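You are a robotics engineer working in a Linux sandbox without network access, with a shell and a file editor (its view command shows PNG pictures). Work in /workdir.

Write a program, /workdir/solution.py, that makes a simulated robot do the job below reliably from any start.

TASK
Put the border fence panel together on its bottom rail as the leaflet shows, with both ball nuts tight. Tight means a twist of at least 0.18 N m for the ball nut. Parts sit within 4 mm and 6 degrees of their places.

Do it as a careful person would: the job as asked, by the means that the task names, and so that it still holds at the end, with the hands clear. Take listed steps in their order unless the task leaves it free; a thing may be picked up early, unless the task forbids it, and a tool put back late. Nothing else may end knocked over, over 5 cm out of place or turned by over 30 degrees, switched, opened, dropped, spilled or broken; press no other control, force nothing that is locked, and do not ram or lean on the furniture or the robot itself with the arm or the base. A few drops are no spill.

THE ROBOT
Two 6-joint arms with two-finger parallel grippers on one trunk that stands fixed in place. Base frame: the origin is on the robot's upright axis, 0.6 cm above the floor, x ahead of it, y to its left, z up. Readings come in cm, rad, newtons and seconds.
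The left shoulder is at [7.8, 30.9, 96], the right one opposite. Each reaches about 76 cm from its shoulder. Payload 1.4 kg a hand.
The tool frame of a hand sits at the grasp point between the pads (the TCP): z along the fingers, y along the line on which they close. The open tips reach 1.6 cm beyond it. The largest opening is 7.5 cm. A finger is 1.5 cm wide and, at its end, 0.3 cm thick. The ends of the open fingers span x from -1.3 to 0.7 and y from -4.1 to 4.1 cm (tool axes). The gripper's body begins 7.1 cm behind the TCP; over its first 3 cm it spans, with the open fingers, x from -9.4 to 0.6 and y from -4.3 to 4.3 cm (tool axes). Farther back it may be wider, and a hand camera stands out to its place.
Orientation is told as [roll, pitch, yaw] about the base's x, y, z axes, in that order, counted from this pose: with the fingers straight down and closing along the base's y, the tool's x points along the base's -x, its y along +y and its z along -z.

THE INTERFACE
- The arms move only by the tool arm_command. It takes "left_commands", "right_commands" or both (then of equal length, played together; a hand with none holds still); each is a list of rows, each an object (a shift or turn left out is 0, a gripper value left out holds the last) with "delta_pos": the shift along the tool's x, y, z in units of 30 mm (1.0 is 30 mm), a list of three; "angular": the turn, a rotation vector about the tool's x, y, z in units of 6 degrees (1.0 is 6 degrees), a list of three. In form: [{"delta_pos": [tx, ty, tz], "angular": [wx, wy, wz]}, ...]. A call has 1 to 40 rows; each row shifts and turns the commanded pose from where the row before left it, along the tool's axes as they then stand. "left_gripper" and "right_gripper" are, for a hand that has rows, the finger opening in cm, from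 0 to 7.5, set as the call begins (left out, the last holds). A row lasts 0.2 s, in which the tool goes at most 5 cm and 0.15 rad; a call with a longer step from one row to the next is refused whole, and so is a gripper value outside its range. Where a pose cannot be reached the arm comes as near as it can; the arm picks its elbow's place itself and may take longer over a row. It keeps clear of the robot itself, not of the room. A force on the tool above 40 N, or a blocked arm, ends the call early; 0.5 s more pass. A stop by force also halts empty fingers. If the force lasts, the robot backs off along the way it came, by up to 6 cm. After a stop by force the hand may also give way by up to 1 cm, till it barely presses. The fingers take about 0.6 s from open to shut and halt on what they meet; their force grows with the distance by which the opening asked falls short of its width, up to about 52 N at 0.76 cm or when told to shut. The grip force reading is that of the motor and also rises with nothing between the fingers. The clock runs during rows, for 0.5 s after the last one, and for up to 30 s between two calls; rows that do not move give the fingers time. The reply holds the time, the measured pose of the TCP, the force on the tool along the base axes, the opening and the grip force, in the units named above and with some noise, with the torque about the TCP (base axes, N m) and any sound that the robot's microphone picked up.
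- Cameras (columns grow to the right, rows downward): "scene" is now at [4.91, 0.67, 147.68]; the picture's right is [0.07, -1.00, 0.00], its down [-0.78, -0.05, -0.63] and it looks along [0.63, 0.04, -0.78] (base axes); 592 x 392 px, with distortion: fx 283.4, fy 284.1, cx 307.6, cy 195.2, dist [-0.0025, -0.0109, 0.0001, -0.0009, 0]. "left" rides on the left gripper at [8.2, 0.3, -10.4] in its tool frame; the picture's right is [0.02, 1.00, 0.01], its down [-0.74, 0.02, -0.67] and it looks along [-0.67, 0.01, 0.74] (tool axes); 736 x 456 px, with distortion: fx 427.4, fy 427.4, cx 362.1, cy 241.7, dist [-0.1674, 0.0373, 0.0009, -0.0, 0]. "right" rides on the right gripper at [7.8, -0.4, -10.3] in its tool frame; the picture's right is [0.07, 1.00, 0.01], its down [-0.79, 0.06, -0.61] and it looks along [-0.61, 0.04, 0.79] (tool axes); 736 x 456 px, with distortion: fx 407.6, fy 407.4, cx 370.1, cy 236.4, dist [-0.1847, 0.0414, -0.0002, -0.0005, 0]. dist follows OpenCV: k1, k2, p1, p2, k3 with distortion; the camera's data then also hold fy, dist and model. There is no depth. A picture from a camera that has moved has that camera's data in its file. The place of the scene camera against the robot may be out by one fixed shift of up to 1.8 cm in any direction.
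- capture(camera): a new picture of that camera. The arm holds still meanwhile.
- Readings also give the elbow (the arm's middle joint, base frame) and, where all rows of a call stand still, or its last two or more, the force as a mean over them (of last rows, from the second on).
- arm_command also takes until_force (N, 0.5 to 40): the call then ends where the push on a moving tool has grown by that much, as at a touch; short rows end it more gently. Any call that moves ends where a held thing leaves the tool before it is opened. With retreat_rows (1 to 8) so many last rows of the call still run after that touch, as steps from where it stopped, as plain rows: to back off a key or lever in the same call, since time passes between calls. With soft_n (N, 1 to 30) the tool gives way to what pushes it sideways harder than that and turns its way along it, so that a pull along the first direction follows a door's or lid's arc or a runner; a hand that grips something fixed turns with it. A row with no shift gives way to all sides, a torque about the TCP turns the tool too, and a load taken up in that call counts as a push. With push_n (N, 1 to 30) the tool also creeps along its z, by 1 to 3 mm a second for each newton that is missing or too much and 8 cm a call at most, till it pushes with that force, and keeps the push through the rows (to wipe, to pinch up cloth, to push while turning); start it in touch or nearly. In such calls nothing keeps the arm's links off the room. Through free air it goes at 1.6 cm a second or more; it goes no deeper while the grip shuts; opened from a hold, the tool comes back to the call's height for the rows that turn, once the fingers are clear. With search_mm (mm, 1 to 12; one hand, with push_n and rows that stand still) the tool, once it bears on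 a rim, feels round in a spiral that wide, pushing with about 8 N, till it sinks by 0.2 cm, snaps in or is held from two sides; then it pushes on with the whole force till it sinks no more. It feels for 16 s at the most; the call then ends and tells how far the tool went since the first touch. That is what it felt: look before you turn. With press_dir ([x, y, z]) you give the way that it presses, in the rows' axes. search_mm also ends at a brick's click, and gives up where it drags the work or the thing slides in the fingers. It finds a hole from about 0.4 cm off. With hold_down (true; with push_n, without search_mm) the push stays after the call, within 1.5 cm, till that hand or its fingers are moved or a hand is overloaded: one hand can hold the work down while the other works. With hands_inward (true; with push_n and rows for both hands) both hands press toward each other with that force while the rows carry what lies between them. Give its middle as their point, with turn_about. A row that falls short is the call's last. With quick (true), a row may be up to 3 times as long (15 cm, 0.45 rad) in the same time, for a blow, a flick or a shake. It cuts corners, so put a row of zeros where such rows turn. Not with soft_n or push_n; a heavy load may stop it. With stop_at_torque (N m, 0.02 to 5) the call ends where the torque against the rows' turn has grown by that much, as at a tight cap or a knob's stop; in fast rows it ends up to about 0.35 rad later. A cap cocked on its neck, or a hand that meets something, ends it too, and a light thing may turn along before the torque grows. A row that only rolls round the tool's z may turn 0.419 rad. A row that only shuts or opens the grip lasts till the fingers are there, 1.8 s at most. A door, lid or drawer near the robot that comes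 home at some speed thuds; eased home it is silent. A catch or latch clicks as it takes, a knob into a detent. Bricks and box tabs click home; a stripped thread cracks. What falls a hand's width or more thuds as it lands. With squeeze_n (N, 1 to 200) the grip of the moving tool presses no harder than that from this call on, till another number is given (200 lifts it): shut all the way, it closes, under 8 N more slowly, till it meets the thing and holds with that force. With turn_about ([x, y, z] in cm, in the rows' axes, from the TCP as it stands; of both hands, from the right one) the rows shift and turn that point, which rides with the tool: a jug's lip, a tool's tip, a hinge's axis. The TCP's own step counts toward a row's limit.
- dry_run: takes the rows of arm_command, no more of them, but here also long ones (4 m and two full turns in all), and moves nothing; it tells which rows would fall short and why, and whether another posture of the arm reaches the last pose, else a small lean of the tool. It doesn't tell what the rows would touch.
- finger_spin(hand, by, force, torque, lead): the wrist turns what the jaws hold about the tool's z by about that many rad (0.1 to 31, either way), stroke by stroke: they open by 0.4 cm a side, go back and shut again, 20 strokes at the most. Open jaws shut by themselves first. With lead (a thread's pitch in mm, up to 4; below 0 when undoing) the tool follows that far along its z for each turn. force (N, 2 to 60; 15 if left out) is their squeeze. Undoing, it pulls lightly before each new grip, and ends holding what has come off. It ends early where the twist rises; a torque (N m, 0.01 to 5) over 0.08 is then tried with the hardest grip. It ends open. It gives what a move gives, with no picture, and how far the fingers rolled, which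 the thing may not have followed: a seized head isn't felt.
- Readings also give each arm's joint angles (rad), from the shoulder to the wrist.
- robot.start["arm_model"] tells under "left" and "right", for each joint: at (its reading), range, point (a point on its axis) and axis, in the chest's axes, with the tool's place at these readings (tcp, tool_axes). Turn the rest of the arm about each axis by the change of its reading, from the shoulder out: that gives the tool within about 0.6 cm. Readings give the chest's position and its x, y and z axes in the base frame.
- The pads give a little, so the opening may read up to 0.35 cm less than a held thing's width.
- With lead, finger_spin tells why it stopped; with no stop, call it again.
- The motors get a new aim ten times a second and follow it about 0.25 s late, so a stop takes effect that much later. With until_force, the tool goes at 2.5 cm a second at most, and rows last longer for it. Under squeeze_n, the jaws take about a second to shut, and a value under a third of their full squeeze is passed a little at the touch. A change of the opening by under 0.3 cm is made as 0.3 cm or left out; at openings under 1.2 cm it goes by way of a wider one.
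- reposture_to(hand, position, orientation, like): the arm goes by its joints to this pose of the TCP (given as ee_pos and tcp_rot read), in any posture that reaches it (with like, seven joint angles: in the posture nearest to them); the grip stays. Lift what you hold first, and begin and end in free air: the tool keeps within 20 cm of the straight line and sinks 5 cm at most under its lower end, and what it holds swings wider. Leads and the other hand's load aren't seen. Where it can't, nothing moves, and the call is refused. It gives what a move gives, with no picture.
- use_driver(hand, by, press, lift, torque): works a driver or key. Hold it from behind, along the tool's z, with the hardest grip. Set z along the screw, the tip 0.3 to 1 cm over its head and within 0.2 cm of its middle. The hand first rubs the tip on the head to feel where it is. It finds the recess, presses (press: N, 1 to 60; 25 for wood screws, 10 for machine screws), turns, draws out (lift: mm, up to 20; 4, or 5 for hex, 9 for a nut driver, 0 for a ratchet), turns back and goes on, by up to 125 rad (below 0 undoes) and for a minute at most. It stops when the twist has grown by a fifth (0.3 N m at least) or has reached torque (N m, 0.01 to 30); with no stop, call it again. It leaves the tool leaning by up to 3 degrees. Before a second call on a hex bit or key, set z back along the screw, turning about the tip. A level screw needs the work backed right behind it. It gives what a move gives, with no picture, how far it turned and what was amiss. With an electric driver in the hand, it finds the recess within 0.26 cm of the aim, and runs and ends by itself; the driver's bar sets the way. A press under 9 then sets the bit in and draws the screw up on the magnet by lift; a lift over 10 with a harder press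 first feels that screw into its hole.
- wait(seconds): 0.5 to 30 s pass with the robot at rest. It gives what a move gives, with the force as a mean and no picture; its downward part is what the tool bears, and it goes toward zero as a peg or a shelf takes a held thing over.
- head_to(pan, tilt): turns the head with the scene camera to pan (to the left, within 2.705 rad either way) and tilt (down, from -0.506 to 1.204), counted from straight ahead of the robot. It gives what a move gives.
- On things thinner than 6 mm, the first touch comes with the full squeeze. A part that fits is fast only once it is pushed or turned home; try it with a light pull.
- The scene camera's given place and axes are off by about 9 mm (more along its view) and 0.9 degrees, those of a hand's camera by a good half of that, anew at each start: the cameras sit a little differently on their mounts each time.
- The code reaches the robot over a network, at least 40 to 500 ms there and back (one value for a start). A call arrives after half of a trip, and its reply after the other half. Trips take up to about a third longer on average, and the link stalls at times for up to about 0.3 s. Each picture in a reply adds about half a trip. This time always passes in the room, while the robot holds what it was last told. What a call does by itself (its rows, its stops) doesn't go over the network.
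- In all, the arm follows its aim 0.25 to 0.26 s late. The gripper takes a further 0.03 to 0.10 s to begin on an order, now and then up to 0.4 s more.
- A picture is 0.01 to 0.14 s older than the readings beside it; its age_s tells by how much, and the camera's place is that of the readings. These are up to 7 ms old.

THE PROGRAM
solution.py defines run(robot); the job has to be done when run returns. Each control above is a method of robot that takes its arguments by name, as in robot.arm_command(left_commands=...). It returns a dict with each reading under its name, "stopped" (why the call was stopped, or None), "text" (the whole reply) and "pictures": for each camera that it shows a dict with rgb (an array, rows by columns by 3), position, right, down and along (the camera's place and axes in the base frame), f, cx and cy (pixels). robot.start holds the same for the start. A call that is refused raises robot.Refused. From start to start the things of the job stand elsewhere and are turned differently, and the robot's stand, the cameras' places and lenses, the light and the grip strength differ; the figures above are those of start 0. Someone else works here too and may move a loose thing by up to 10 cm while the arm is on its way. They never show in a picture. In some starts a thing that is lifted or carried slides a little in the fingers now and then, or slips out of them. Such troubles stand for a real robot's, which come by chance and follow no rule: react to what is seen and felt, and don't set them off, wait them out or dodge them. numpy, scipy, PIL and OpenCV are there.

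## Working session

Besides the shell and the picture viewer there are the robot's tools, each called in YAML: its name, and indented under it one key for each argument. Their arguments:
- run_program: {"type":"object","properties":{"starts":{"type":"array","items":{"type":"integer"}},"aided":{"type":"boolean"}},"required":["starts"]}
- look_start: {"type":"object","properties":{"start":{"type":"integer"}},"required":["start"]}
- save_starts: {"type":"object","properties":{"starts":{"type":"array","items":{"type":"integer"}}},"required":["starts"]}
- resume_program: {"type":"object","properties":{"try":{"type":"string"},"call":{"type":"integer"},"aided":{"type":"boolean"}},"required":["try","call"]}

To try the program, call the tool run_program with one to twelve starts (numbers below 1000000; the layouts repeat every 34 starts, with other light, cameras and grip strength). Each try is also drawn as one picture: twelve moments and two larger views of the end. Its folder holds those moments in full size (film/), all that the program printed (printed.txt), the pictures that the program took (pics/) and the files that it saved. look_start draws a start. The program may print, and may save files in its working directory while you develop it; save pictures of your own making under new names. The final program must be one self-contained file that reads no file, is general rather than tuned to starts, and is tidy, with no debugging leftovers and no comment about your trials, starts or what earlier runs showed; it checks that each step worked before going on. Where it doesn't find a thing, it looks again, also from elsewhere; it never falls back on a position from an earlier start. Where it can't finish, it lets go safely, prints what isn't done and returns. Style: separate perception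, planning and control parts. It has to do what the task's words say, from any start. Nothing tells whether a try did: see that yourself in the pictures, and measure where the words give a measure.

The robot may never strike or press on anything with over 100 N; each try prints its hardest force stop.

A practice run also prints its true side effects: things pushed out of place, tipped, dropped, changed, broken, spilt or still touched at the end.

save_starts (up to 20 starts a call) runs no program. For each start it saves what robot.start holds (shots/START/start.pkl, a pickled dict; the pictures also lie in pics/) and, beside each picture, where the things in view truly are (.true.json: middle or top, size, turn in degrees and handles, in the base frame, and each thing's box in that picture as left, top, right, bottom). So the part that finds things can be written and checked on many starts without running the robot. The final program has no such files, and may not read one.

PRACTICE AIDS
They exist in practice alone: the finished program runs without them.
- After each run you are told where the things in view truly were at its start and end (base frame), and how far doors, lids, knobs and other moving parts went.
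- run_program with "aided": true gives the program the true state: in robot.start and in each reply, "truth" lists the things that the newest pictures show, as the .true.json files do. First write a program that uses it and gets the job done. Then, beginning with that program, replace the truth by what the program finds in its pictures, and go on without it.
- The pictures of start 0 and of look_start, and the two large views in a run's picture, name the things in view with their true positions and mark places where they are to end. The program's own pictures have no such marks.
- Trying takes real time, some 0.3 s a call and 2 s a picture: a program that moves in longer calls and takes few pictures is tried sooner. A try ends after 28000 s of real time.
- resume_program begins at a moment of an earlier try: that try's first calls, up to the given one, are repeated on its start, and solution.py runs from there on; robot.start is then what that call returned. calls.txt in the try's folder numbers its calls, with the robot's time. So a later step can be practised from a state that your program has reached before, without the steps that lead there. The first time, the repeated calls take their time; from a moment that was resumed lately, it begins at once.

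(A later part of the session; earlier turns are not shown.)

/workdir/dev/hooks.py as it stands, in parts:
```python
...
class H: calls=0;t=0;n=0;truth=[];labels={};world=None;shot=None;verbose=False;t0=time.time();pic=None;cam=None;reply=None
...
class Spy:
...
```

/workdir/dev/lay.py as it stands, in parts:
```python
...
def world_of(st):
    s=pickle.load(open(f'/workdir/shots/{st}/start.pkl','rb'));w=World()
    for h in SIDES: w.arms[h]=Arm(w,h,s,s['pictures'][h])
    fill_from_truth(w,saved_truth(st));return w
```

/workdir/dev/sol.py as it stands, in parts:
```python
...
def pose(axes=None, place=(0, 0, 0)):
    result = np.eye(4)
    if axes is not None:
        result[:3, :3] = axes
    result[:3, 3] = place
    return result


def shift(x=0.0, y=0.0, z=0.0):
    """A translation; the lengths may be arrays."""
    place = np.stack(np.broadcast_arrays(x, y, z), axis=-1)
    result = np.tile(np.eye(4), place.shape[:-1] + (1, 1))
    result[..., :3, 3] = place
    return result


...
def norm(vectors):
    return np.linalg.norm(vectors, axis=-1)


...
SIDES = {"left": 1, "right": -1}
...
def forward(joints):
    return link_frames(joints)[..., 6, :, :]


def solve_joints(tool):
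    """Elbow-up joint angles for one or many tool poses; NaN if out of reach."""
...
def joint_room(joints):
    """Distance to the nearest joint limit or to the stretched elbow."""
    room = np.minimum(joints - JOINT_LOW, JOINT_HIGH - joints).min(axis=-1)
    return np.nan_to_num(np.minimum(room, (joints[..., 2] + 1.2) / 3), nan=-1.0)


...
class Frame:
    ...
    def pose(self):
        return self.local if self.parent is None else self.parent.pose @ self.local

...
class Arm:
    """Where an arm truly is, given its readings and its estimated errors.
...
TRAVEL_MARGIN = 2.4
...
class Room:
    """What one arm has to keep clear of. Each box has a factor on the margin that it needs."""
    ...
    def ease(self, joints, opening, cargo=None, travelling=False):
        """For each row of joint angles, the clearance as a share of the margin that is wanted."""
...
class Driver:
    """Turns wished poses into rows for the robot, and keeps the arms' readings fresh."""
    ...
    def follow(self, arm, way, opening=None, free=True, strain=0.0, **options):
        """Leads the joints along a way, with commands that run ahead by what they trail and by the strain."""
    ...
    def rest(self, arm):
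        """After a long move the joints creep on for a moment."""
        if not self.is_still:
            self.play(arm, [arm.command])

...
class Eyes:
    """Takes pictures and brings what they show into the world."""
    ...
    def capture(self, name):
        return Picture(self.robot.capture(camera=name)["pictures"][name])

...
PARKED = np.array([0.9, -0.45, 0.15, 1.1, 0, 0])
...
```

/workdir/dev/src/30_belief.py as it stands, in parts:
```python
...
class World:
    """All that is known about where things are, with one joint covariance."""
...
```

```bash
cd /workdir/dev; cat src/60_driver.py src/65_eyes.py src/70_skills.py
```

```text
# =============================================================================
# Control: moving the arms
# =============================================================================

ROW_SHIFT, ROW_TURN, MOST_ROWS = 3.0, 6 * DEG, 40
FRICTION = np.array([0.005, 0.0045, 0.003, 0.005, 0.0075, 0.007])
FRICTION_UNDER_LOAD = np.array([0, 0.001, 0.0014, 0.003, 0.003, 0])
SMALLEST_STEP = np.array([0.0025, 0.004, 0.005, 0.006, 0.007, 0.006])
STEP_NOISE = np.array([0.0012, 0.002, 0.0025, 0.0025, 0.0022, 0.0022])
COMPLIANCE = 1 / np.array([80, 80, 80, 10, 10, 10])
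JOINT_SETS = np.array(list(itertools.product((0, 1), repeat=6)))[1:]


class Setback(Exception):
    """A step did not work out; it may be tried again."""


def row_lengths(way):
    """The steps between joint angles, as shares of what one row can do."""
    rows = inverse(forward(way[:-1])) @ forward(way[1:])
    return np.maximum(norm(rows[:, :3, 3]) / 4, Rotation.from_matrix(rows[:, :3, :3]).magnitude() / 0.15)


class Trail:
    """Learns how far each joint rests behind its command: by friction, by a load and by an offset."""

    def __init__(self, arm):
        self.arm = arm
        self.gains = np.tile([1.0, 1.0, 0.0], (6, 1))
        self.covariance = np.tile(np.diag(np.square([0.4, 0.3, 0.003])), (6, 1, 1))
        self.ways = np.zeros(6)

    def terms(self, joints, ways):
        borne, load = np.zeros(6), self.arm.load
        if load:
            links = link_frames(joints)
            centre = apply(links[6] @ load.local, load.kind.shape.centre)
            borne = joint_twists(links, shift(*centre))[2] * 0.0981 * load.kind.mass * load.world.size ** 3
        friction = FRICTION + FRICTION_UNDER_LOAD * np.abs(gravity_torques(joints) - borne)
        return np.c_[ways * friction, borne * COMPLIANCE, np.ones(6)]

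    def lead(self, joints, ways):
        return (self.terms(joints, ways) * self.gains).sum(axis=1)

    def learn(self, moved):
        terms = self.terms(self.arm.joints, self.ways) * moved[:, None]
        cross = np.einsum("jab,jb->ja", self.covariance, terms)
        variance = (cross * terms).sum(axis=1) + 0.003 ** 2
        miss = self.arm.command - self.arm.joints - (terms * self.gains).sum(axis=1)
        self.gains += cross * (np.clip(miss, -3 * np.sqrt(variance), 3 * np.sqrt(variance)) / variance)[:, None]
        self.gains[:, 0] = self.gains[:, 0].clip(0.3, 3.0)
        self.covariance -= cross[:, :, None] * cross[:, None] / variance[:, None, None]
        self.covariance += np.diag(np.square([0.03, 0.02, 0.0002]))

    def forget_offset(self):
        self.gains[:, 2] = self.covariance[:, 2] = self.covariance[:, :, 2] = 0
        self.covariance[:, 2, 2] = 0.01 ** 2


class Driver:
    """Turns wished poses into rows for the robot, and keeps the arms' readings fresh."""

    def __init__(self, robot, world):
        self.robot, self.world = robot, world
        self.trails = {arm: Trail(arm) for arm in world.arms.values()}
        self.is_still = True

    def call(self, name, **arguments):
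        try:
            reply = getattr(self.robot, name)(**arguments)
        except self.robot.Refused as refusal:
            raise Setback(f"{name} was refused: {refusal}") from refusal
        for arm in self.world.arms.values():
            arm.read(reply)
        return reply

    def play(self, arm, commands, opening=None, **options):
        """Plays joint commands, one to a row as far as a row goes. Tells whether all were carried out."""
        way = np.vstack([arm.command, commands])
        commands = [command for start, stop, length in zip(way, way[1:], row_lengths(way))
                    for command in np.linspace(start, stop, int(length / 0.97) + 2)[1:]]
        for first in range(0, len(commands), MOST_ROWS):
            some = commands[first:first + MOST_ROWS]
            tools = forward(np.vstack([arm.command, some]))
            steps = [to_twist(step) for step in inverse(tools[:-1]) @ tools[1:]]
            options[f"{arm.name}_commands"] = [
                {"delta_pos": (step[:3] / ROW_SHIFT).tolist(), "angular": (step[3:] / ROW_TURN).tolist()}
                for step in steps]
            if opening is not None:
                options[f"{arm.name}_gripper"] = float(np.clip(opening, 0, FULL_OPENING))
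            reply = self.call("arm_command", **options)
            self.is_still, arm.command = np.abs(some[-1] - arm.command).max() < 0.06, np.array(some[-1])
            if reply["stopped"] or "out of reach" in reply["text"]:
                arm.command = arm.joints
                self.trails[arm].forget_offset()
                return False
        return True

    def follow(self, arm, way, opening=None, free=True, strain=0.0, **options):
        """Leads the joints along a way, with commands that run ahead by what they trail and by the strain."""
        trail, at, commands = self.trails[arm], arm.joints, []
        turned_at = at
        for joints in way:
            moves = np.abs(joints - at) > 0.3 * SMALLEST_STEP
            ways = np.where(moves, np.sign(joints - at), trail.ways)
            turned_at = np.where(ways != trail.ways, at, turned_at)
            trail.ways, at = ways, np.where(moves, joints, at)
            commands.append(joints + trail.lead(joints, ways))
        done = self.play(arm, np.add(commands, strain), opening, **options)
        if done and free:
            trail.learn((arm.joints - turned_at) * trail.ways > 0.003)
        return done

    def travel(self, arm, goal, opening=None):
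        """Goes to the joint angles by a free path."""
        path = plan_path(self.world, arm, goal) if np.isfinite(goal).all() else None
        if path is None:
            raise Setback(f"the {arm.name} arm finds no way")
        way = []
        for start, stop in zip(path, path[1:]):
            for count in itertools.count(2):
                steps = np.minimum(np.minimum(np.arange(count) + 1, np.arange(count)[::-1] + 0.4) / 2.5, 1)
                leg = start + np.r_[0, np.cumsum(steps)][:, None] / steps.sum() * (stop - start)
                if row_lengths(leg).max() < 0.85:
                    break
            way += list(leg[1:])
        if not self.follow(arm, way, opening):
            raise Setback(f"the {arm.name} arm was stopped on its way")

    def glide(self, arm, tool, step=0.7, **options):
        """Goes straight to a tool pose."""
        twist = to_twist(inverse(arm.pose) @ tool)
        count = int(max(norm(twist[:3]) / step, norm(twist[3:]) / 0.06)) + 2
        way = arm.solve(np.array([between(arm.pose, tool, share) for share in np.linspace(0, 1, count + 1)]))
        if joint_room(way).min() < -0.02:
            raise Setback(f"the {arm.name} arm cannot reach that far")
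        way += (arm.joints - way[0]) * np.linspace(1, 0, count + 1)[:, None]
        return self.follow(arm, way[1:], **options)

    def settle(self, arm, tool, point, tolerances, tries=8, free=True):
        """Nudges the joints till the tool has the pose, judged in world axes at a point riding on it.

        A joint that sticks moves only by jumps, so each nudge uses the set of
        joints that is likely to leave the least error.
        """
        trail, riding = self.trails[arm], apply(inverse(arm.pose), point)
        boost = np.zeros(6)
        for attempt in range(tries + 1):
            now = arm.pose
            miss = np.r_[apply(tool, riding) - apply(now, riding), to_twist(tool @ inverse(now))[3:]] / tolerances
            if norm(miss) < 1 + 0.07 * attempt or attempt == tries:
                return norm(miss)
            twists = joint_twists(arm.links(arm.joints), shift(*apply(now, riding))) / np.array(tolerances)[:, None]
            chosen = twists * JOINT_SETS[:, None]
            steps = np.linalg.pinv(chosen) @ miss * JOINT_SETS
            steps = np.sign(steps) * np.clip(np.abs(steps), SMALLEST_STEP, 0.03)
            step = steps[np.argmin(norm(miss - steps @ twists.T) ** 2 + ((chosen * STEP_NOISE) ** 2).sum(axis=(1, 2)))]
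            boost *= np.sign(step) == trail.ways
            trail.ways, before = np.where(step != 0, np.sign(step), trail.ways), arm.joints
            resting = np.clip(arm.command - before, trail.lead(before, -0.8), trail.lead(before, 0.8))
            command = before + np.where(step != 0, step + trail.lead(before, trail.ways) + boost * trail.ways, resting)
            self.play(arm, [(arm.command + command) / 2, command] if norm(step) > 0.02 else [command])
            moved = (arm.joints - before) * np.sign(step) > 0.0015
            boost = np.where(moved, 0, boost + 0.4 * SMALLEST_STEP)
            if free:
                trail.learn(moved)

    def press(self, arm, tools, point, forces):
        """Goes through the tool poses while a point that rides on the tool pushes with these forces (N)."""
        riding, way = apply(inverse(arm.pose), point), arm.solve(tools)
        if joint_room(way).min() < -0.02:
            raise Setback(f"the {arm.name} arm cannot reach that far")
        levers = np.array([joint_twists(arm.links(joints), shift(*apply(tool, riding)))[:3] / 100
                           for joints, tool in zip(way, tools)])
        torques = (levers * np.broadcast_to(forces, (len(way), 3))[..., None]).sum(axis=1)
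        self.follow(arm, way, free=False, strain=torques * COMPLIANCE)

    def relax(self, arm):
        """Stops pushing and bearing: the hand gives way to what it holds."""
        trail = self.trails[arm]
        for _ in range(3):
            slack = arm.joints + trail.gains[:, 2]
            if (np.abs(arm.command - slack) < 0.008 + trail.lead(arm.joints, 1) - trail.lead(arm.joints, 0)).all():
                break
            self.play(arm, [(arm.command + slack) / 2, slack])

    def rest(self, arm):
        """After a long move the joints creep on for a moment."""
        if not self.is_still:
            self.play(arm, [arm.command])

    def grip(self, arm, opening):
        """Sets the fingers and waits till they are at rest."""
        self.play(arm, [arm.command], opening)
        for _ in range(3):
            before = arm.opening
            if opening and abs(before - opening) < 0.3:
                break
            self.play(arm, [arm.command])
            if abs(arm.opening - before) < 0.03:
                break


class Eyes:
    """Takes pictures and brings what they show into the world."""

    def __init__(self, robot, world, driver):
        self.robot, self.world, self.driver = robot, world, driver

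    def capture(self, name):
        return Picture(self.robot.capture(camera=name)["pictures"][name])

    def look(self, arm, *wanted):
        """Measures the wanted things, and the near ones, with a hand's camera. Tells which were seen."""
        self.driver.rest(arm)
        world, picture = self.world, self.capture(arm.name)
        eye = arm.camera.pose[:3, 3]
        near = [part for part in world.parts if norm(part.centre - eye) < 42 and part.kind not in (BOARD, LEAFLET, RACK)]
        order = dict.fromkeys([world.rail, *wanted, *near])
        return {thing: world.measure(picture, arm.camera, thing, 0.5 if thing in wanted else 0.7) for thing in order}


# =============================================================================
# Control: skills
# =============================================================================

PARKED = np.array([0.9, -0.45, 0.15, 1.1, 0, 0])
ROUGH = (0.25, 0.25, 0.3, 0.03, 0.03, 0.03)
GRASPING = (0.13, 0.13, 0.13, 0.02, 0.02, 0.03)
MATING = (0.1, 0.1, 0.35, 0.02, 0.02, 0.035)
SLIP = (0.12, 0.01, 0.12, 0.004, 0.03, 0.004)
NUDGE = (0.15, 0.15, 0.003, 0.0003, 0.0003, 0.01)


class Hands:
    """What the two arms can do with a part."""

    def __init__(self, world, driver, eyes):
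        self.world, self.driver, self.eyes = world, driver, eyes

    def park(self, arm):
        goal = PARKED * (SIDES[arm.name], 1, 1, 1, 1, 1)
        if np.abs(goal - arm.joints).max() > 0.05:
            self.driver.travel(arm, goal)

    def go(self, arm, joints, opening=None):
        """Travels to the joint angles, sending the other arm away if that is in the way."""
        other = self.world.other(arm)
        if np.isfinite(joints).all():
            (centres, radii), (others, sizes) = arm.spheres(joints, arm.opening), other.spheres(other.joints, other.opening)
            if (cdist(centres, others) - radii[:, None] - sizes).min() < 9:
                self.park(other)
        try:
            self.driver.travel(arm, joints, opening)
        except Setback:
            self.park(other)
            self.driver.travel(arm, joints, opening)

    def go_to_any(self, arm, views):
        """Takes the open hand to the first of the view points that it can get to."""
        for joints in views[:3]:
            with contextlib.suppress(Setback):
                self.driver.travel(arm, joints, FULL_OPENING)
                return True
        return False

    def check_grip(self, arm):
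        part = arm.load
        if not -0.5 < arm.opening - part.kind.width * self.world.size < 0.4:
            raise Setback(f"the {part.kind.name} is not in the fingers")

    def pick(self, move, rise):
        arm, part, driver = move.arm, move.part, self.driver
        self.go(arm, arm.solve(standoff(part.kind, part.pose @ move.hold)), grip_opening(self.world, part.kind))
        if not self.eyes.look(arm, part)[part]:
            raise Setback(f"the {part.kind.name} is not where it was")
        grasp = part.pose @ move.hold
        driver.settle(arm, standoff(part.kind, grasp), arm.pose[:3, 3], ROUGH, 3)
        driver.glide(arm, grasp)
        driver.settle(arm, grasp, apply(arm.pose, (0, 0, 1)), GRASPING, 4)
        driver.grip(arm, 0)
        driver.relax(arm)
        self.world.seize(arm, part)
        self.check_grip(arm)
        self.lift(arm, rise)

    def lift(self, arm, rise):
        """Raises the load, by stages if it comes out of a hole in which it may jam."""
        start = arm.pose
        for height in (1.8, rise) if arm.load.kind in BARS else (rise,):
            self.driver.glide(arm, shift(z=height) @ start, free=height == rise)
            if arm.pose[2, 3] - start[2, 3] < 0.85 * height - 1.1:
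                raise Setback(f"the {arm.load.kind.name} does not come up")
        self.check_grip(arm)

    def aim(self, mates, axes, height):
        """The tool pose that holds the carried part, with these axes, so high above where it mates."""
        part = mates[0].part
        place = pose(axes[:3, :3])
        points, targets = np.array([mate.point for mate in mates]), np.array([mate.there for mate in mates])
        if len(mates) > 1:
            run = targets[-1] - targets[0]
            place = turn(Z, wrap(np.arctan2(run[1], run[0]) - heading(place), np.pi)) @ place
        place[:3, 3] = targets.mean(axis=0) + height * UP - apply(place, points.mean(axis=0) * self.world.size)
        return place @ inverse(part.local)

    def confirm(self, arm, mates, limit):
        """Looks at the mates, with the other hand too if need be, till their gaps are well known."""
        things = dict.fromkeys([mate.base for mate in mates] + [arm.load])
        helper, used = self.world.other(arm), [arm]
        self.eyes.look(arm, *things)
        for _ in range(1 + len(mates)):
            worst = max(mates, key=lambda mate: mate.doubt)
            if worst.doubt < limit or not self.go_to_any(helper, views_of_mate(self.world, helper, worst)):
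                break
            self.eyes.look(helper, *things)
            used = [helper]
        return used[0], things

    def engage(self, arm, mates, axes):
        """Lowers the load till its mates have entered each other."""
        driver, part = self.driver, arm.load
        span = max(abs(mate.point[0]) for mate in mates)
        tolerances = np.minimum(MATING, (1, 1, 1, 1, 1, 0.12 / (span + 1)))

        def middle():
            return np.mean([mate.here for mate in mates], axis=0)

        def is_in():
            if part.kind is TOP_RAIL:
                part.loosen(SLIP, arm.pose)
                self.eyes.look(watcher, *things)
            log('   depth', [mate.here - mate.there for mate in mates], (arm.command - arm.joints - driver.trails[arm].lead(arm.joints, 0)) * 1e3)
            return all(mate.here[2] < mate.there[2] - 0.4 for mate in mates)

        for attempt in range(4):
            if attempt or part.kind is TOP_RAIL or mates[0].doubt > 0.13:
                driver.glide(arm, self.aim(mates, axes, 0.9))
                watcher, things = self.confirm(arm, mates, 0.1 / (1 + attempt))
                log('doubt', mates[0].doubt, rel_truth(part))
            if part.kind is POST:
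                diagonal = self.world.rail.pose[:3, :2] @ (np.sign(mates[0].base_point[0]), -(-1) ** attempt) / 2 ** 0.5
                tools = corner_first(self.aim(mates, axes, 0), mates[0].there, diagonal)
                driver.glide(arm, tools[0])
                driver.settle(arm, tools[0], middle(), tolerances, 5)
                driver.press(arm, tools, middle(), np.outer(np.arange(len(tools)) > 6, 1.5 * diagonal)
                             - np.outer(np.arange(len(tools)) > 2, 2 * UP))
            else:
                driver.settle(arm, self.aim(mates, axes, 0.6), middle(), tolerances, 5)
                heights = np.linspace(0.5, -0.5, 6)
                driver.press(arm, shift(z=heights) @ self.aim(mates, axes, 0), middle(), np.outer(heights < -0.2, -2 * UP))
            if is_in():
                return
            tool = self.aim(mates, axes, -0.4)
            driver.press(arm, spiral(tool, middle(), 0.35, 0.3 / (span + 6)), middle(), -2.5 * UP)
            if is_in():
                return
            part.loosen(SLIP, arm.pose)
            self.world.rail.loosen(NUDGE)
        raise Setback(f"the {part.kind.name} does not go in")

    def let_go(self, arm, spread):
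        part = arm.load
        self.driver.relax(arm)
        part.ride_on(self.world.rail if part.seat else None)
        self.driver.grip(arm, grip_opening(self.world, part.kind))
        part.loosen(spread)
        self.world.rail.loosen(NUDGE)
        self.driver.glide(arm, standoff(part.kind, arm.pose), 1.0)
```

```bash
cd /workdir/dev; cat hooks.py lay.py e4.py e1.py build.py ed.py
```

```text
# dev hooks: logging, overlays, checkpoints. Exec'd inside the solution's namespace.
import pickle,time,os,copy
np.set_printoptions(precision=2,suppress=True,linewidth=200)
exec(open('/workdir/dev/draw.py').read());exec(open('/workdir/dev/lay.py').read())
class H: calls=0;t=0;n=0;truth=[];labels={};world=None;shot=None;verbose=False;t0=time.time();pic=None;cam=None;reply=None
def log(*a): print('[%d %.0f]'%(H.calls,H.t),*a,flush=True)
ALLK={k.name:k for k in list(globals().values()) if isinstance(k,Kind)}
class Pk(pickle.Pickler):
    def persistent_id(s,o):
        if isinstance(o,Kind): return o.name
        if isinstance(o,Spy): return '@robot'
        if isinstance(o,Picture): return ('@pic',o.meta)
class Upk(pickle.Unpickler):
    def persistent_load(s,i):
        if isinstance(i,tuple): m=dict(i[1]);m['rgb']=np.zeros(m['shape'],np.uint8);return Picture(m)
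        return getattr(H,'robot',None) if i=='@robot' else ALLK[i]
def dump(o,f):
    with open(f,'wb') as h: Pk(h).dump(o)
def undump(f): return Upk(open(f,'rb')).load()
_pi=Picture.__init__
def _pinit(s,shot): _pi(s,shot);s.meta={k:v for k,v in shot.items() if k!='rgb'};s.meta['shape']=shot['rgb'].shape
Picture.__init__=_pinit
def flush_overlay():
    if H.pic is not None and H.world is not None:
        im=overlay(H.world,H.pic,H.cam,labels=H.labels,zoom=1 if H.pic.rgb.shape[1]>700 else 2)
        cv2.imwrite('p%03d_%d%s.jpg'%(H.n-1,H.calls,H.name[0]),im,[1,92])
        log('pic',H.n-1,H.name,' '.join('%s%s:%s'%('' if v[0] else '!',k.kind.name.replace('picket ','').replace('bud ','').replace('ball ','').replace('end ','')[:2] if hasattr(k,'kind') else 'hand',v[1]) for k,v in H.labels.items()))
    H.pic=None;H.labels={}
class Spy:
    def __init__(s,r): s.r=r;s.start=r.start;s.Refused=r.Refused;H.robot=s;H.truth=r.start.get('truth') or []
    def __getattr__(s,name):
        def f(**kw):
            flush_overlay();H.calls+=1
            try: r=getattr(s.r,name)(**kw)
            except s.Refused as e: log('REFUSED',e);raise
            H.t=r.get('time',H.t);H.reply=r
            if r.get('truth'): H.truth=r['truth']
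            if name=='capture':
                sh=r['pictures'][kw['camera']];H.name=kw['camera'];os.makedirs('raw',exist_ok=True)
                dump(dict(meta={k:v for k,v in sh.items() if k!='rgb'},png=cv2.imencode('.jpg',sh['rgb'],[1,97,cv2.IMWRITE_JPEG_SAMPLING_FACTOR,cv2.IMWRITE_JPEG_SAMPLING_FACTOR_444])[1],world=H.world,truth=H.truth,cam=kw['camera']),'raw/%03d.pkl'%H.n);H.n+=1
            else:
                extra=[l for l in r['text'].split('head pan')[-1].split('\n')[1:] if l.strip() and not l.startswith('truth')]
                if r.get('stopped') or extra: log('!!',name,r.get('stopped'),' | '.join(extra)[:400])
            return r
        return f
_m=World.match
def _match(s,picture,camera,thing,*a,**k):
    f=_m(s,picture,camera,thing,*a,**k);H.pic,H.cam,H.world=picture,camera,s
    if f: H.labels[thing]=(False,'%.2f/%.0f'%(f.support,f.surprise));f.thing=thing
    return f
World.match=_match
_a=World.accept
def _accept(s,f): _a(s,f);H.labels[f.thing]=(True,'%.2f/%.0f'%(f.support,f.surprise))
World.accept=_accept
_s=Driver.settle
def _settle(s,arm,tool,point,tol,*a,**k):
    c=H.calls;rid=apply(inverse(arm.pose),point);e0=apply(tool,rid)-point;r=_s(s,arm,tool,point,tol,*a,**k)
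    log('   settle',H.calls-c,'%.2f'%r,e0,'->',apply(tool,rid)-apply(arm.pose,rid),'F',arm.force);return r
Driver.settle=_settle
_p=Driver.play
def _play(s,arm,*a,**k):
    r=_p(s,arm,*a,**k)
    with open('joints.txt','a') as f: print(H.calls,'%.1f'%H.t,arm.name,arm.load.kind.name.replace(' ','_') if arm.load else '-',arm.opening,*['%.4f'%x for x in np.r_[arm.joints,arm.command-arm.joints,s.trails[arm].ways,arm.force,arm.moment]],file=f)
    return r
Driver.play=_play
def true_of(part):
    c=[t for t in H.truth if t['name']==part.kind.name]
    return min(c,key=lambda t:norm(np.array(t['centre'])-part.centre),default=None)
def rel_truth(part):
    t,r=true_of(part),true_of(part.world.rail)
    if not t or not r: return 'no truth'
    yaw=wrap(r['yaw']*DEG+QUARTER,np.pi)-QUARTER;R=shift(*r['centre'][:2],r['foot_top_z'][0])@turn(Z,yaw);k=r['size'][0]/32
    return 'true %s yaw %.0f tilt %s | believed %s yaw %.1f lean %.1f'%(apply(inverse(R),t['centre'])/k,wrap(t['yaw']*DEG-yaw,QUARTER)/DEG,t['tilt'],apply(inverse(part.world.rail.pose),part.centre)/part.world.size,wrap(heading(part.pose)-heading(part.world.rail.pose),QUARTER)/DEG,lean(part.pose)/DEG)
def checkpoint(obj,tag):
    flush_overlay();dump((obj,H.calls,H.n),'ck_%d.pkl'%H.calls);log('CHECKPOINT',tag,'real %.0fs'%(time.time()-H.t0))
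def restore(f):
    obj,H.calls,H.n=undump(f);return obj
# world from saved truth, for offline planning tests
import pickle,json,glob
KINDS={k.name:k for k in(BOTTOM_RAIL,SHOE,PLAIN,TWISTED,POST,TOP_RAIL,NUT,FINIAL)}
def saved_truth(st):
    seen={}
    for f in glob.glob(f'/workdir/shots/{st}/pics/*.true.json'):
        for t in json.load(open(f))['things']: seen[(t['name'],tuple(t['centre']))]=t
    return list(seen.values())
def fill_from_truth(w,tr,spread=(.3,.3,.05,.004,.004,.05)):
    r=[t for t in tr if t['name']=='bottom rail'][0];w.kit.value=r['size'][0]/32;w.table.local=shift(z=r['foot_top_z'][0])
    for t in tr:
        yaw=t['yaw']*DEG
        if t is r: yaw=wrap(yaw+QUARTER,np.pi)-QUARTER
        k=KINDS[t['name']]
        p=Part(w,k,shift(*t['centre'])@turn(Z,yaw)@shift(*-k.shape.centre*w.size),w.table);p.loosen(spread)
        if t is r: w.rail=p
        if t['tilt'] or k in BARS: p.loosen([0,0,0,.01+t['tilt']*DEG,.01+t['tilt']*DEG,0])
    pk=w.of_kind(PLAIN,TWISTED);po=w.of_kind(POST);best=None
    for p in po:
      for x in RACK_POSTS:
        for yaw in np.arange(-135,-45,.5)*DEG:
            T=shift(*p.pose[:2,3],w.bench)@turn(Z,yaw)@shift(-x*w.size)
            H=apply(T,np.array([(a,0,0) for a in RACK_POSTS]+[(a,RACK_DEPTH,0) for a in RACK_PICKETS])*w.size)
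            c=sum(min(norm(H[:,:2]-b.pose[:2,3]).min(),1)**2 for b in pk+po)
            if best is None or c<best[0]:best=c,T
    Part(w,RACK,best[1],w.table)
    Part(w,LEAFLET,w.rail.pose@shift(0,22,0),w.table)
def world_of(st):
    s=pickle.load(open(f'/workdir/shots/{st}/start.pkl','rb'));w=World()
    for h in SIDES: w.arms[h]=Arm(w,h,s,s['pictures'][h])
    fill_from_truth(w,saved_truth(st));return w
def do(h,seat):
    w,d,e=h.world,h.driver,h.eyes
    tg=[Station(w.on_rail(seat.x,seat.z)@turn(Z,a),{SHOE:3,FINIAL:4,TOP_RAIL:8}.get(seat.kind,7)) for a in np.arange(0,6.2,seat.kind.period)]
    m=min(filter(None,[MovePlanner(w,p).best_move(Station(p.pose,5),tg) for p in w.of_kind(seat.kind) if not p.seat]),key=lambda m:m.cost)
    arm,part=m.arm,m.part;log('move',seat.kind.name,arm.name,part.centre,m.cost,'hold',m.hold[:3,3],'tilt',np.arccos(-m.hold[2,2])/DEG)
    h.pick(m,5);log('gap',arm.opening,'effort',(arm.command-arm.joints)*1e3,d.trails[arm].gains[:,1])
    stages=stages_of(w,part,seat,m.target.pose);axes=m.target.pose
    h.go(arm,arm.solve(h.aim(stages[0],axes,2.5)));part.loosen(SLIP,arm.pose)
    if seat.kind is SHOE:
        mates=stages[0];d.glide(arm,h.aim(mates,axes,.8));h.confirm(arm,mates,.08);d.settle(arm,h.aim(mates,axes,.15),mates[0].here,(.07,.07,.12,.03,.03,.025))
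    else:
        for mates in stages: h.engage(arm,mates,axes)
        d.glide(arm,shift(z=w.on_rail(seat.x,seat.z)[2,3]-.3-part.pose[2,3])@h.aim(mates,axes,part.pose[2,3]-mates[0].there[2]),.4,free=False)
    log('   down',rel_truth(part),'effort',(arm.command-arm.joints)*1e3,d.trails[arm].gains[:,1])
    part.seat=seat;h.let_go(arm,[.1,.1,.2,.02,.02,.03]);e.look(w.other(arm),part);log(seat.x,rel_truth(part))
    checkpoint(h,'bar')
def run(robot):
    robot=Spy(robot);h=restore('/workdir/runs/018_start0/ck_287.pkl');w,d,e=h.world,h.driver,h.eyes;H.world=w
    for c,yaw in (((66.6,-20.9,74.8),65),((36.3,-32.3,74.8),82)): w.clutter.append((shift(*c),np.array([-2.2,-2.2,-1.4]),np.array([2.2,2.2,1.8])))
    w.clutter.append((shift(59,-40,73.4),np.array([-14,-12,0]),np.array([14,12,.9])))
    for seat in [Seat(TOP_RAIL,0,HOLE_FLOOR+POST_SHOULDER),Seat(FINIAL,2.8,HOLE_FLOOR+TWISTED_LENGTH-SOCKET_DEPTH)][:]: do(h,seat)
def run(robot):
    robot=Spy(robot);s=robot.start;w=World();H.world=w
    for h in SIDES: w.arms[h]=Arm(w,h,s,s['pictures'][h])
    fill_from_truth(w,saved_truth(0))
    w.rail.reset(w.rail.pose,[.03,.03,.03,.0005,.0005,.01])
    d=Driver(robot,w);e=Eyes(robot,w,d);h=Hands(w,d,e)
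    for arm in w.arms.values():
        log(e.look(arm,arm)[arm])
        for k,(lo,hi) in enumerate(((28,36),(20,30),(18,28),(18,28))):
            prev=unit(arm.camera.pose[:3,3]-w.rail.centre)
            q=plan_view_of_part(w,arm,w.rail,(lo,hi),(lambda u:(u@prev<.8)&(u[:,2]>.5)) if k else (lambda u:u[:,2]>.7))
            log('view',q);h.go(arm,q);e.look(arm,w.rail,arm)
        log(arm.errors*1e3,w.size,d.trails[arm].gains.T)
    checkpoint(h,'calibrated')
    for x in PICKET_PLACES[::-1][:3]:
        tg=[Station(w.on_rail(x,RAIL_TOP)@turn(Z,a),3) for a in np.arange(4)*QUARTER]
        m=min(filter(None,[MovePlanner(w,p).best_move(Station(p.pose,3),tg) for p in w.of_kind(SHOE) if not p.seat]),key=lambda m:m.cost)
        arm,part=m.arm,m.part;log('move',arm.name,part.centre,m.cost)
        h.pick(m,3);log('gap',arm.opening,H.reply[arm.name+'_grasp_force'])
        mates=[Mate(part,(0,0,0),w.rail,(x,0,RAIL_TOP))]
        h.go(arm,arm.solve(h.aim(mates,m.target.pose,3)));part.loosen(SLIP,arm.pose)
        d.glide(arm,h.aim(mates,m.target.pose,1.))
        h.confirm(arm,mates,.08);log('doubt',mates[0].doubt,rel_truth(part))
        d.glide(arm,h.aim(mates,m.target.pose,.3))
        d.settle(arm,h.aim(mates,m.target.pose,.15),mates[0].here,(.07,.07,.12,.03,.03,.025))
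        part.seat=x;h.let_go(arm,[.1,.1,.2,.02,.02,.03]);e.look(arm,part);log(x,rel_truth(part))
        checkpoint(h,'shoe')
import glob,sys,os
src=''.join(open(f).read() for f in sorted(glob.glob('/workdir/dev/src/*.py')))
open('/workdir/dev/sol.py','w').write(src+"\nexec(open('/workdir/dev/hooks.py').read())\n")
if len(sys.argv)>1:
    if sys.argv[1]=='final': open('/workdir/solution.py','w').write(src)
    else: open('/workdir/solution.py','w').write("import sys\nsys.path.insert(0,'/workdir/dev')\nimport sol\nfrom sol import *\nARGS=%r\n"%sys.argv[2:]+open('/workdir/dev/'+sys.argv[1]).read())
import glob
def edit(p,*pairs):
    p=glob.glob('/workdir/dev/src/'+p+'*')[0] if p[0].isdigit() else '/workdir/dev/'+p
    s=open(p).read()
    for a,b in zip(pairs[::2],pairs[1::2]):
        if isinstance(a,tuple):
            assert s.count(a[0])==1,(p,a,s.count(a[0]));i=s.index(a[0]);j=s.index(a[1],i+1) if a[1] else len(s);s=s[:i]+b+s[j:]
        else:
            assert s.count(a)==1,(p,a,s.count(a));s=s.replace(a,b)
    open(p,'w').write(s)
```

```bash
cd /workdir/dev; cat draw.py sheet.py crop.py rawlib.py; ls /workdir/shots /workdir/shots/0/pics; python3 - <<'E'
import cv2,numpy as np,glob
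ims=[]
for st in range(12):
    im=cv2.imread(glob.glob(f'/workdir/shots/{st}/pics/*scene.png')[0]);cv2.putText(im,str(st),(5,25),0,.8,(0,255,255),2);ims.append(im)
cv2.imwrite('/workdir/tmp/a.png',np.vstack([np.hstack(ims[i:i+3]) for i in range(0,12,3)]))
E
```

```text
# dev drawing helpers (exec'd or imported with the solution's names)
def overlay(world,picture,camera,things=None,zoom=1,gamma=.75,labels={}):
    im=(255*(picture.rgb[:,:,::-1]/255)**gamma).astype(np.uint8)
    im=cv2.resize(im,None,fx=zoom,fy=zoom,interpolation=cv2.INTER_CUBIC)
    eye=camera.pose
    if things is None: things=world.parts+list(world.arms.values())
    for th in things:
        if isinstance(th,Arm): shape,size=hand_shape(th.opening),1
        elif hasattr(th,'kind'): shape,size=th.kind.shape,world.size
        else: shape,size=th.shape,1
        f=OutlineFitter(picture,shape,inverse(eye)@th.pose,size,np.eye(7),world.screen(eye,camera.parent,[th]))
        pts,_=f.outline(np.zeros(7))
        px=(picture.project(apply(f.frame,pts*size))+.5)*zoom-.5
        lab=labels.get(th)
        col=(255,255,0) if lab is None else ((0,255,0) if lab[0] else (0,0,255))
        for u,v in px: im[int(round(v)),int(round(u))]=col
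        if lab and len(px): cv2.putText(im,lab[1],(int(px[:,0].max())+3,int(px[:,1].mean())),0,.35,col,1)
    return im
import sys,cv2,numpy as np,glob
# sheet.py dir cols width idx...
d=sys.argv[1];cols=int(sys.argv[2]);w=int(sys.argv[3]);idx=[]
for a in sys.argv[4:]:
    if '-' in a: x,y=a.split('-');idx+=range(int(x),int(y)+1)
    else: idx.append(int(a))
ims=[]
for i in idx:
    f=glob.glob(f'{d}/p{i:03d}*.*')
    if not f: continue
    im=cv2.resize(cv2.imread(f[0]),(w,int(w*456/736)),interpolation=cv2.INTER_AREA if w<736 else cv2.INTER_CUBIC);cv2.putText(im,f[0].split('/')[-1][1:-4],(3,14),0,.5,(0,255,255),1);ims.append(im)
while len(ims)%cols: ims.append(ims[0]*0)
cv2.imwrite('/workdir/tmp/a.png',np.vstack([np.hstack(ims[i:i+cols]) for i in range(0,len(ims),cols)]))
import sys,cv2,numpy as np,glob
# crop.py dir cols size gamma idx:x:y:half ...
d=sys.argv[1];cols=int(sys.argv[2]);w=int(sys.argv[3]);g=float(sys.argv[4]);ims=[]
for a in sys.argv[5:]:
    i,x,y,r=map(int,a.split(':'))
    im=cv2.imread(glob.glob(f'{d}/p{i:03d}*.*')[0])
    s=w/2/r
    im=cv2.warpAffine(im,np.float32([[s,0,w/2-s*x],[0,s,w/2-s*y]]),(w,w),flags=cv2.INTER_CUBIC)
    im=(255*(im/255.)**g).astype(np.uint8);cv2.putText(im,a,(3,14),0,.5,(0,255,255),1);ims.append(im)
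while len(ims)%cols: ims.append(ims[0]*0)
cv2.imwrite('/workdir/tmp/a.png',np.vstack([np.hstack(ims[i:i+cols]) for i in range(0,len(ims),cols)]))
import sol,glob
from sol import *
def raw(run,i):
    d=undump(glob.glob(f'/workdir/runs/{run}*')[0]+'/raw/%03d.pkl'%i);m=dict(d['meta']);m['rgb']=cv2.imdecode(d['png'],1)
    w=d['world'];return w,Picture(m),(w.head if d['cam']=='scene' else w.arms[d['cam']].camera),d
def residual(f,change):
    p,n=f.outline(change);px,_=f.flow(change,p);dist,tr=f.picture.find_edges(px,n,3)
    return (tr*np.log1p((dist/.5)**2)).sum(),tr.sum()
def tune(cases,build,x,step=.06,rounds=4):
    def cost(x):
        sh=build(*x);a=b=0
        for pic,seen,size,cov,scr in cases:
            f=OutlineFitter(pic,sh,seen,size,cov,scr);r=f.refine(np.zeros(7))
            if r: u,v=residual(f,r.change);a+=u;b+=v
        return a/b
    x=np.array(x,float);c=cost(x);print(c)
    for _ in range(rounds):
        for i in range(len(x)):
            for s in(step,-step):
                while 1:
                    y=x.copy();y[i]+=s;k=cost(y)
                    if k>=c:break
                    x,c=y,k
        print(np.round(x,3).tolist(),c,flush=True);step/=1.7
def cases_for(run,idx,kind,far=30,spread=(.1,.1,.1,.004,.004,.02,.001)):
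    out=[]
    for i in idx:
        w,pic,cam,d=raw(run,i);w.measure(pic,cam,w.rail)
        for p in w.of_kind(kind):
            if norm(p.centre-cam.pose[:3,3])<far and w.measure(pic,cam,p,.3):
                out.append((pic,inverse(cam.pose)@p.pose,w.size,np.diag(np.square(spread)),w.screen(cam.pose,cam.parent,[p])))
    return out
/workdir/shots:
0
1
10
11
12
13
14
15
16
17
18
19
2
20
21
3
34
35
4
5
6
68
7
8
9

/workdir/shots/0/pics:
000_left.json
000_left.png
000_left.true.json
000_right.json
000_right.png
000_right.true.json
000_scene.json
000_scene.png
000_scene.true.json
```

View /workdir/tmp/a.png

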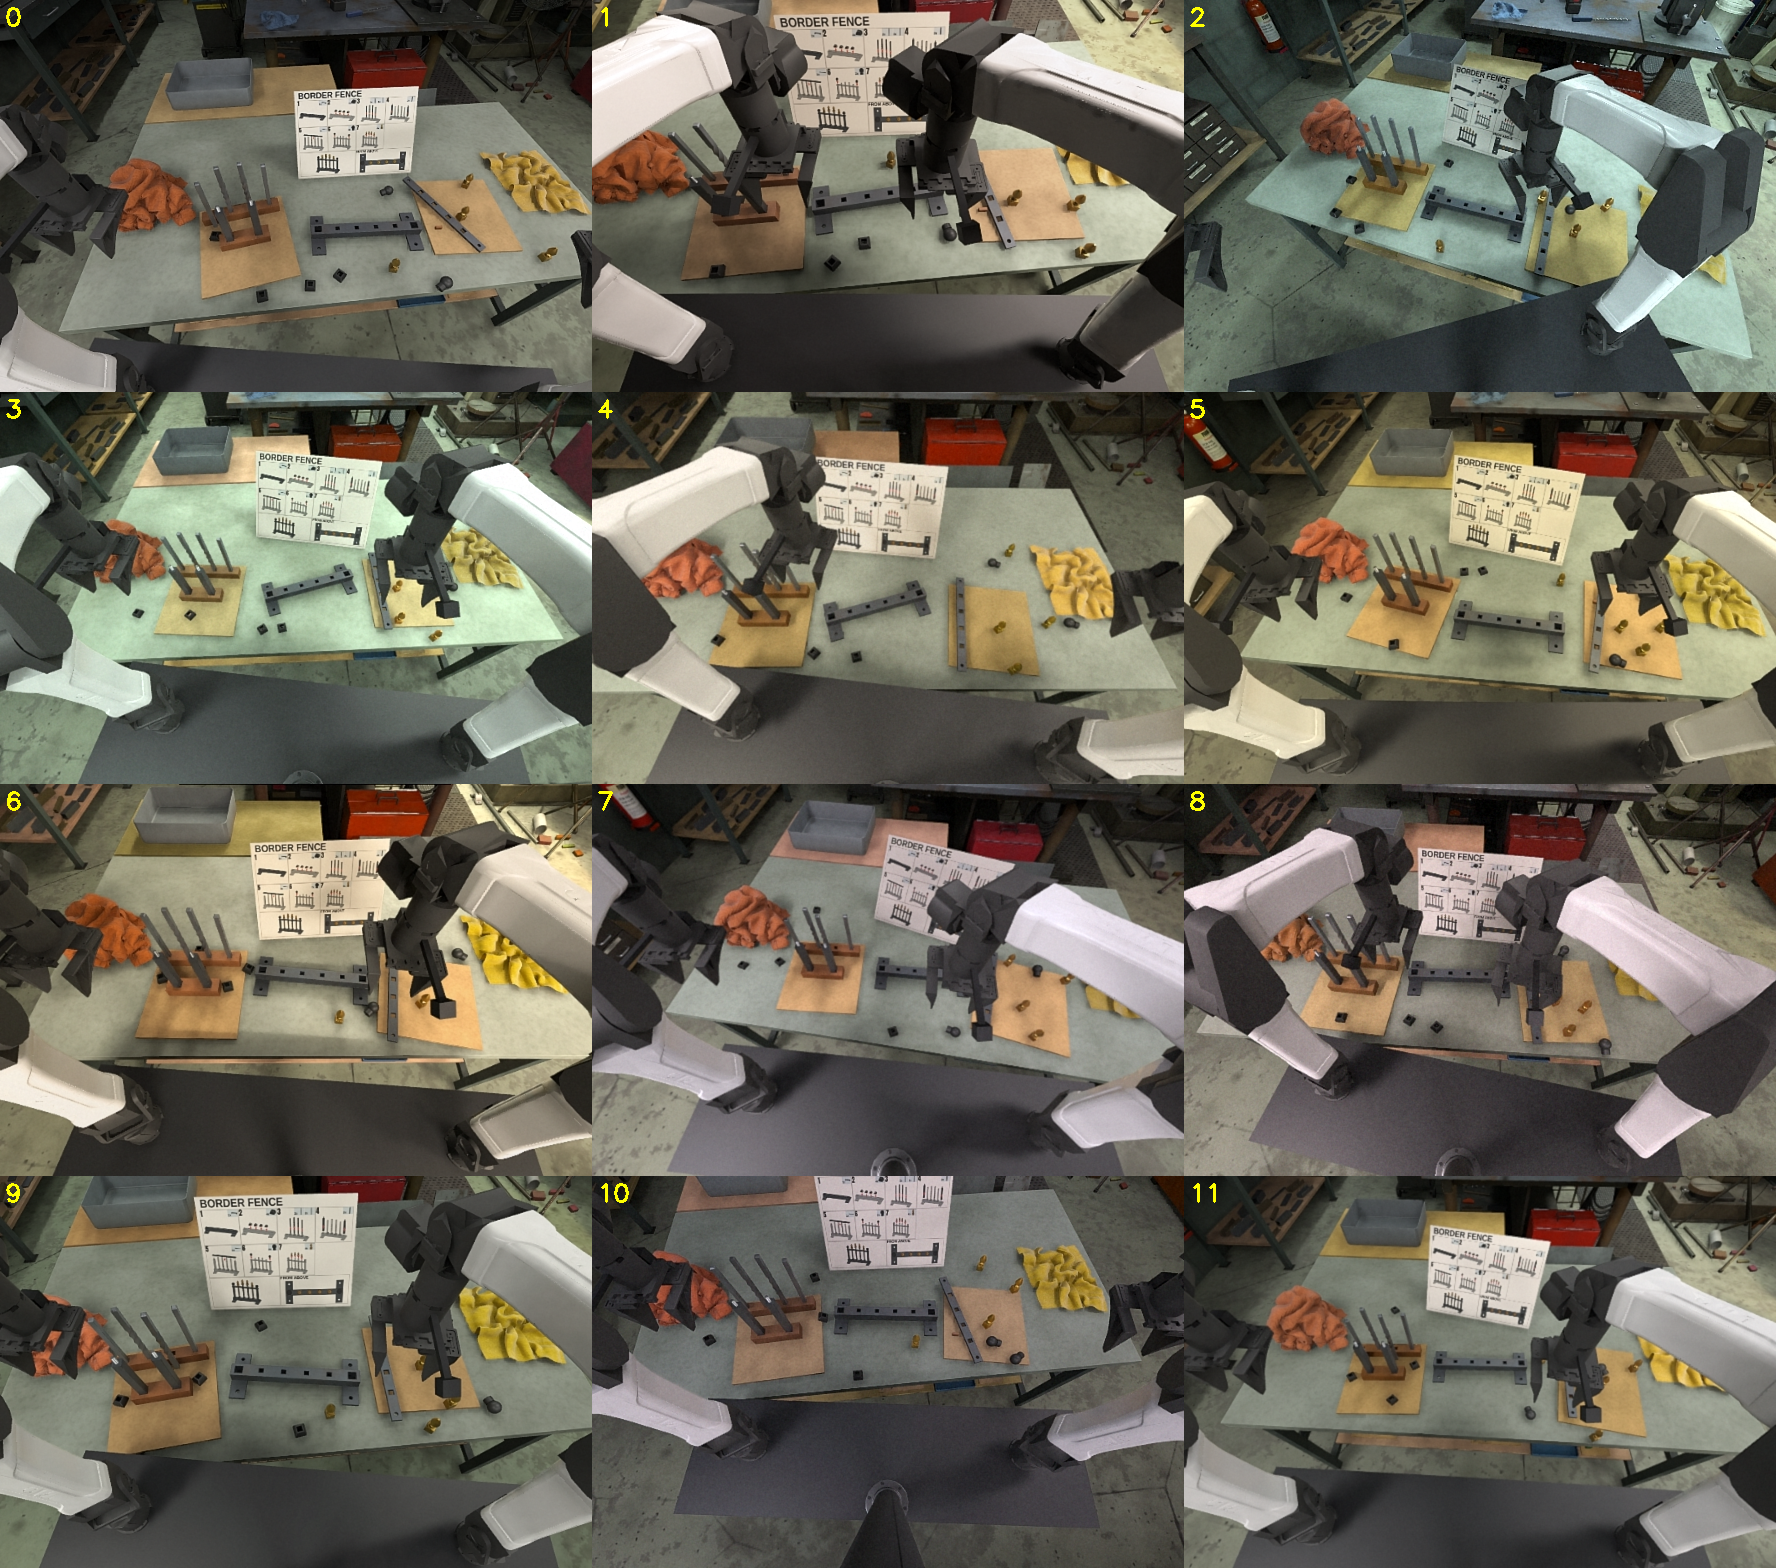

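```bash
cd /workdir/dev; python3 build.py; cat > t8.py <<'E'
from sol import *
print(forward(PARKED)[:3,3])
for st in range(22):
    w=world_of(st);o=[]
    for a in w.arms.values():
        up=[solve_joints(shift(z=dz)@forward(a.joints)) for dz in (4,8,12)]
        r=Room(w,a);goal=PARKED*(SIDES[a.name],1,1,1,1,1);mid=np.r_[a.joints[0],goal[1:]]
        way=np.r_[np.linspace(a.joints,mid,15),np.linspace(mid,goal,15)]
        e=r.ease(way,7.5,travelling=True)*TRAVEL_MARGIN
        o.append('%s r %.0f z %.0f q1 %.2f up %s gap %.1f min %.1f'%(a.name[0],norm(forward(a.joints)[:2,3]),a.pose[2,3],a.joints[0],joint_room(np.array(up)),e[0],e.min()))
    print(st,' | '.join(o))
E
python3 t8.py
```

```text
[16.   20.16 16.44]
0 l r 26 z 99 q1 0.45 up [ 0.03 -0.14 -0.34] gap 6.5 min 4.1 | r r 26 z 99 q1 -0.70 up [ 0.03 -0.14 -0.33] gap 6.5 min 4.1
1 l r 26 z 99 q1 -0.43 up [ 0.02 -0.15 -0.35] gap 4.8 min 4.1 | r r 31 z 99 q1 0.75 up [-0.03 -0.22 -0.48] gap 4.8 min 4.1
2 l r 26 z 100 q1 0.38 up [-0.01 -0.19 -0.4 ] gap 6.5 min 4.1 | r r 26 z 100 q1 0.19 up [-0.02 -0.19 -0.4 ] gap 6.5 min 4.1
3 l r 26 z 101 q1 0.50 up [-0.06 -0.24 -0.46] gap 6.5 min 4.1 | r r 28 z 103 q1 0.47 up [-0.16 -0.37 -1.  ] gap 6.6 min 4.1
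4 l r 27 z 99 q1 -0.24 up [-0.   -0.18 -0.39] gap 6.6 min 4.1 | r r 26 z 99 q1 -0.45 up [ 0.03 -0.14 -0.33] gap 6.5 min 4.1
5 l r 26 z 100 q1 0.39 up [-0.02 -0.19 -0.4 ] gap 6.5 min 4.1 | r r 25 z 100 q1 0.17 up [-0.03 -0.2  -0.41] gap 6.5 min 4.1
6 l r 26 z 100 q1 0.57 up [-0.04 -0.22 -0.43] gap 6.5 min 4.1 | r r 28 z 103 q1 0.49 up [-0.18 -0.39 -1.  ] gap 6.6 min 4.1
7 l r 26 z 100 q1 0.59 up [-0.02 -0.19 -0.4 ] gap 6.5 min 4.1 | r r 28 z 100 q1 0.71 up [-0.05 -0.23 -0.47] gap 4.9 min 4.1
8 l r 26 z 101 q1 -0.21 up [-0.07 -0.25 -0.48] gap 6.6 min 4.1 | r r 32 z 101 q1 0.77 up [-0.11 -0.33 -1.  ] gap 5.6 min 4.1
9 l r 26 z 99 q1 0.54 up [ 0.01 -0.16 -0.36] gap 6.5 min 4.1 | r r 28 z 102 q1 0.48 up [-0.13 -0.33 -0.67] gap 6.6 min 4.1
10 l r 26 z 100 q1 0.53 up [-0.03 -0.21 -0.43] gap 6.5 min 4.1 | r r 26 z 100 q1 -0.63 up [-0.03 -0.2  -0.41] gap 6.5 min 4.1
11 l r 26 z 102 q1 0.56 up [-0.09 -0.28 -0.52] gap 6.5 min 4.1 | r r 28 z 98 q1 0.48 up [ 0.05 -0.13 -0.33] gap 6.6 min 4.1
12 l r 26 z 100 q1 0.44 up [-0.03 -0.2  -0.41] gap 6.5 min 4.1 | r r 25 z 100 q1 0.42 up [-0.03 -0.21 -0.41] gap 6.5 min 4.1
13 l r 26 z 100 q1 0.45 up [-0.01 -0.19 -0.39] gap 6.5 min 4.1 | r r 25 z 100 q1 0.42 up [-0.02 -0.19 -0.39] gap 6.5 min 4.1
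14 l r 26 z 99 q1 0.69 up [ 0.   -0.17 -0.37] gap 6.5 min 4.1 | r r 26 z 99 q1 -0.46 up [-0.   -0.17 -0.38] gap 6.5 min 4.1
15 l r 26 z 98 q1 0.56 up [ 0.04 -0.13 -0.33] gap 6.5 min 4.1 | r r 26 z 99 q1 -0.60 up [ 0.04 -0.13 -0.33] gap 6.5 min 4.1
16 l r 26 z 100 q1 0.55 up [-0.02 -0.19 -0.4 ] gap 6.5 min 4.1 | r r 26 z 100 q1 -0.60 up [-0.01 -0.18 -0.38] gap 6.5 min 4.1
17 l r 26 z 99 q1 1.02 up [ 0.03 -0.14 -0.32] gap 6.5 min 3.7 | r r 34 z 88 q1 -0.01 up [0.35 0.2  0.03] gap 6.8 min 4.1
18 l r 26 z 100 q1 0.47 up [-0.02 -0.2  -0.4 ] gap 6.5 min 4.1 | r r 29 z 100 q1 0.50 up [-0.04 -0.23 -0.49] gap 6.6 min 4.1
19 l r 26 z 100 q1 0.87 up [-0.   -0.17 -0.37] gap 6.5 min 4.1 | r r 26 z 99 q1 -0.29 up [-0.01 -0.19 -0.4 ] gap 6.5 min 4.1
20 l r 26 z 100 q1 0.71 up [-0.04 -0.22 -0.43] gap 6.5 min 4.1 | r r 26 z 100 q1 -0.45 up [-0.04 -0.22 -0.44] gap 6.5 min 4.1
21 l r 26 z 100 q1 0.32 up [-0.02 -0.2  -0.41] gap 6.5 min 4.1 | r r 26 z 100 q1 0.20 up [-0.03 -0.21 -0.42] gap 6.5 min 4.1
```

```bash
cd /workdir/dev; cat > e6.py <<'E'
def run(robot):
    robot=Spy(robot);s=robot.start;w=World();H.world=w
    for h in SIDES: w.arms[h]=Arm(w,h,s,s['pictures'][h])
    d=Driver(robot,w);e=Eyes(robot,w,d)
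    for a in w.arms.values():
        goal=PARKED*(SIDES[a.name],1,1,1,1,1);mid=np.r_[a.joints[0],goal[1:]]
        d.follow(a,np.r_[np.linspace(a.joints,mid,8)[1:],np.linspace(mid,goal,16)[1:]])
    d.rest(a);e.capture('scene')
E
python3 build.py e6.py
```

```text
(no output)
```

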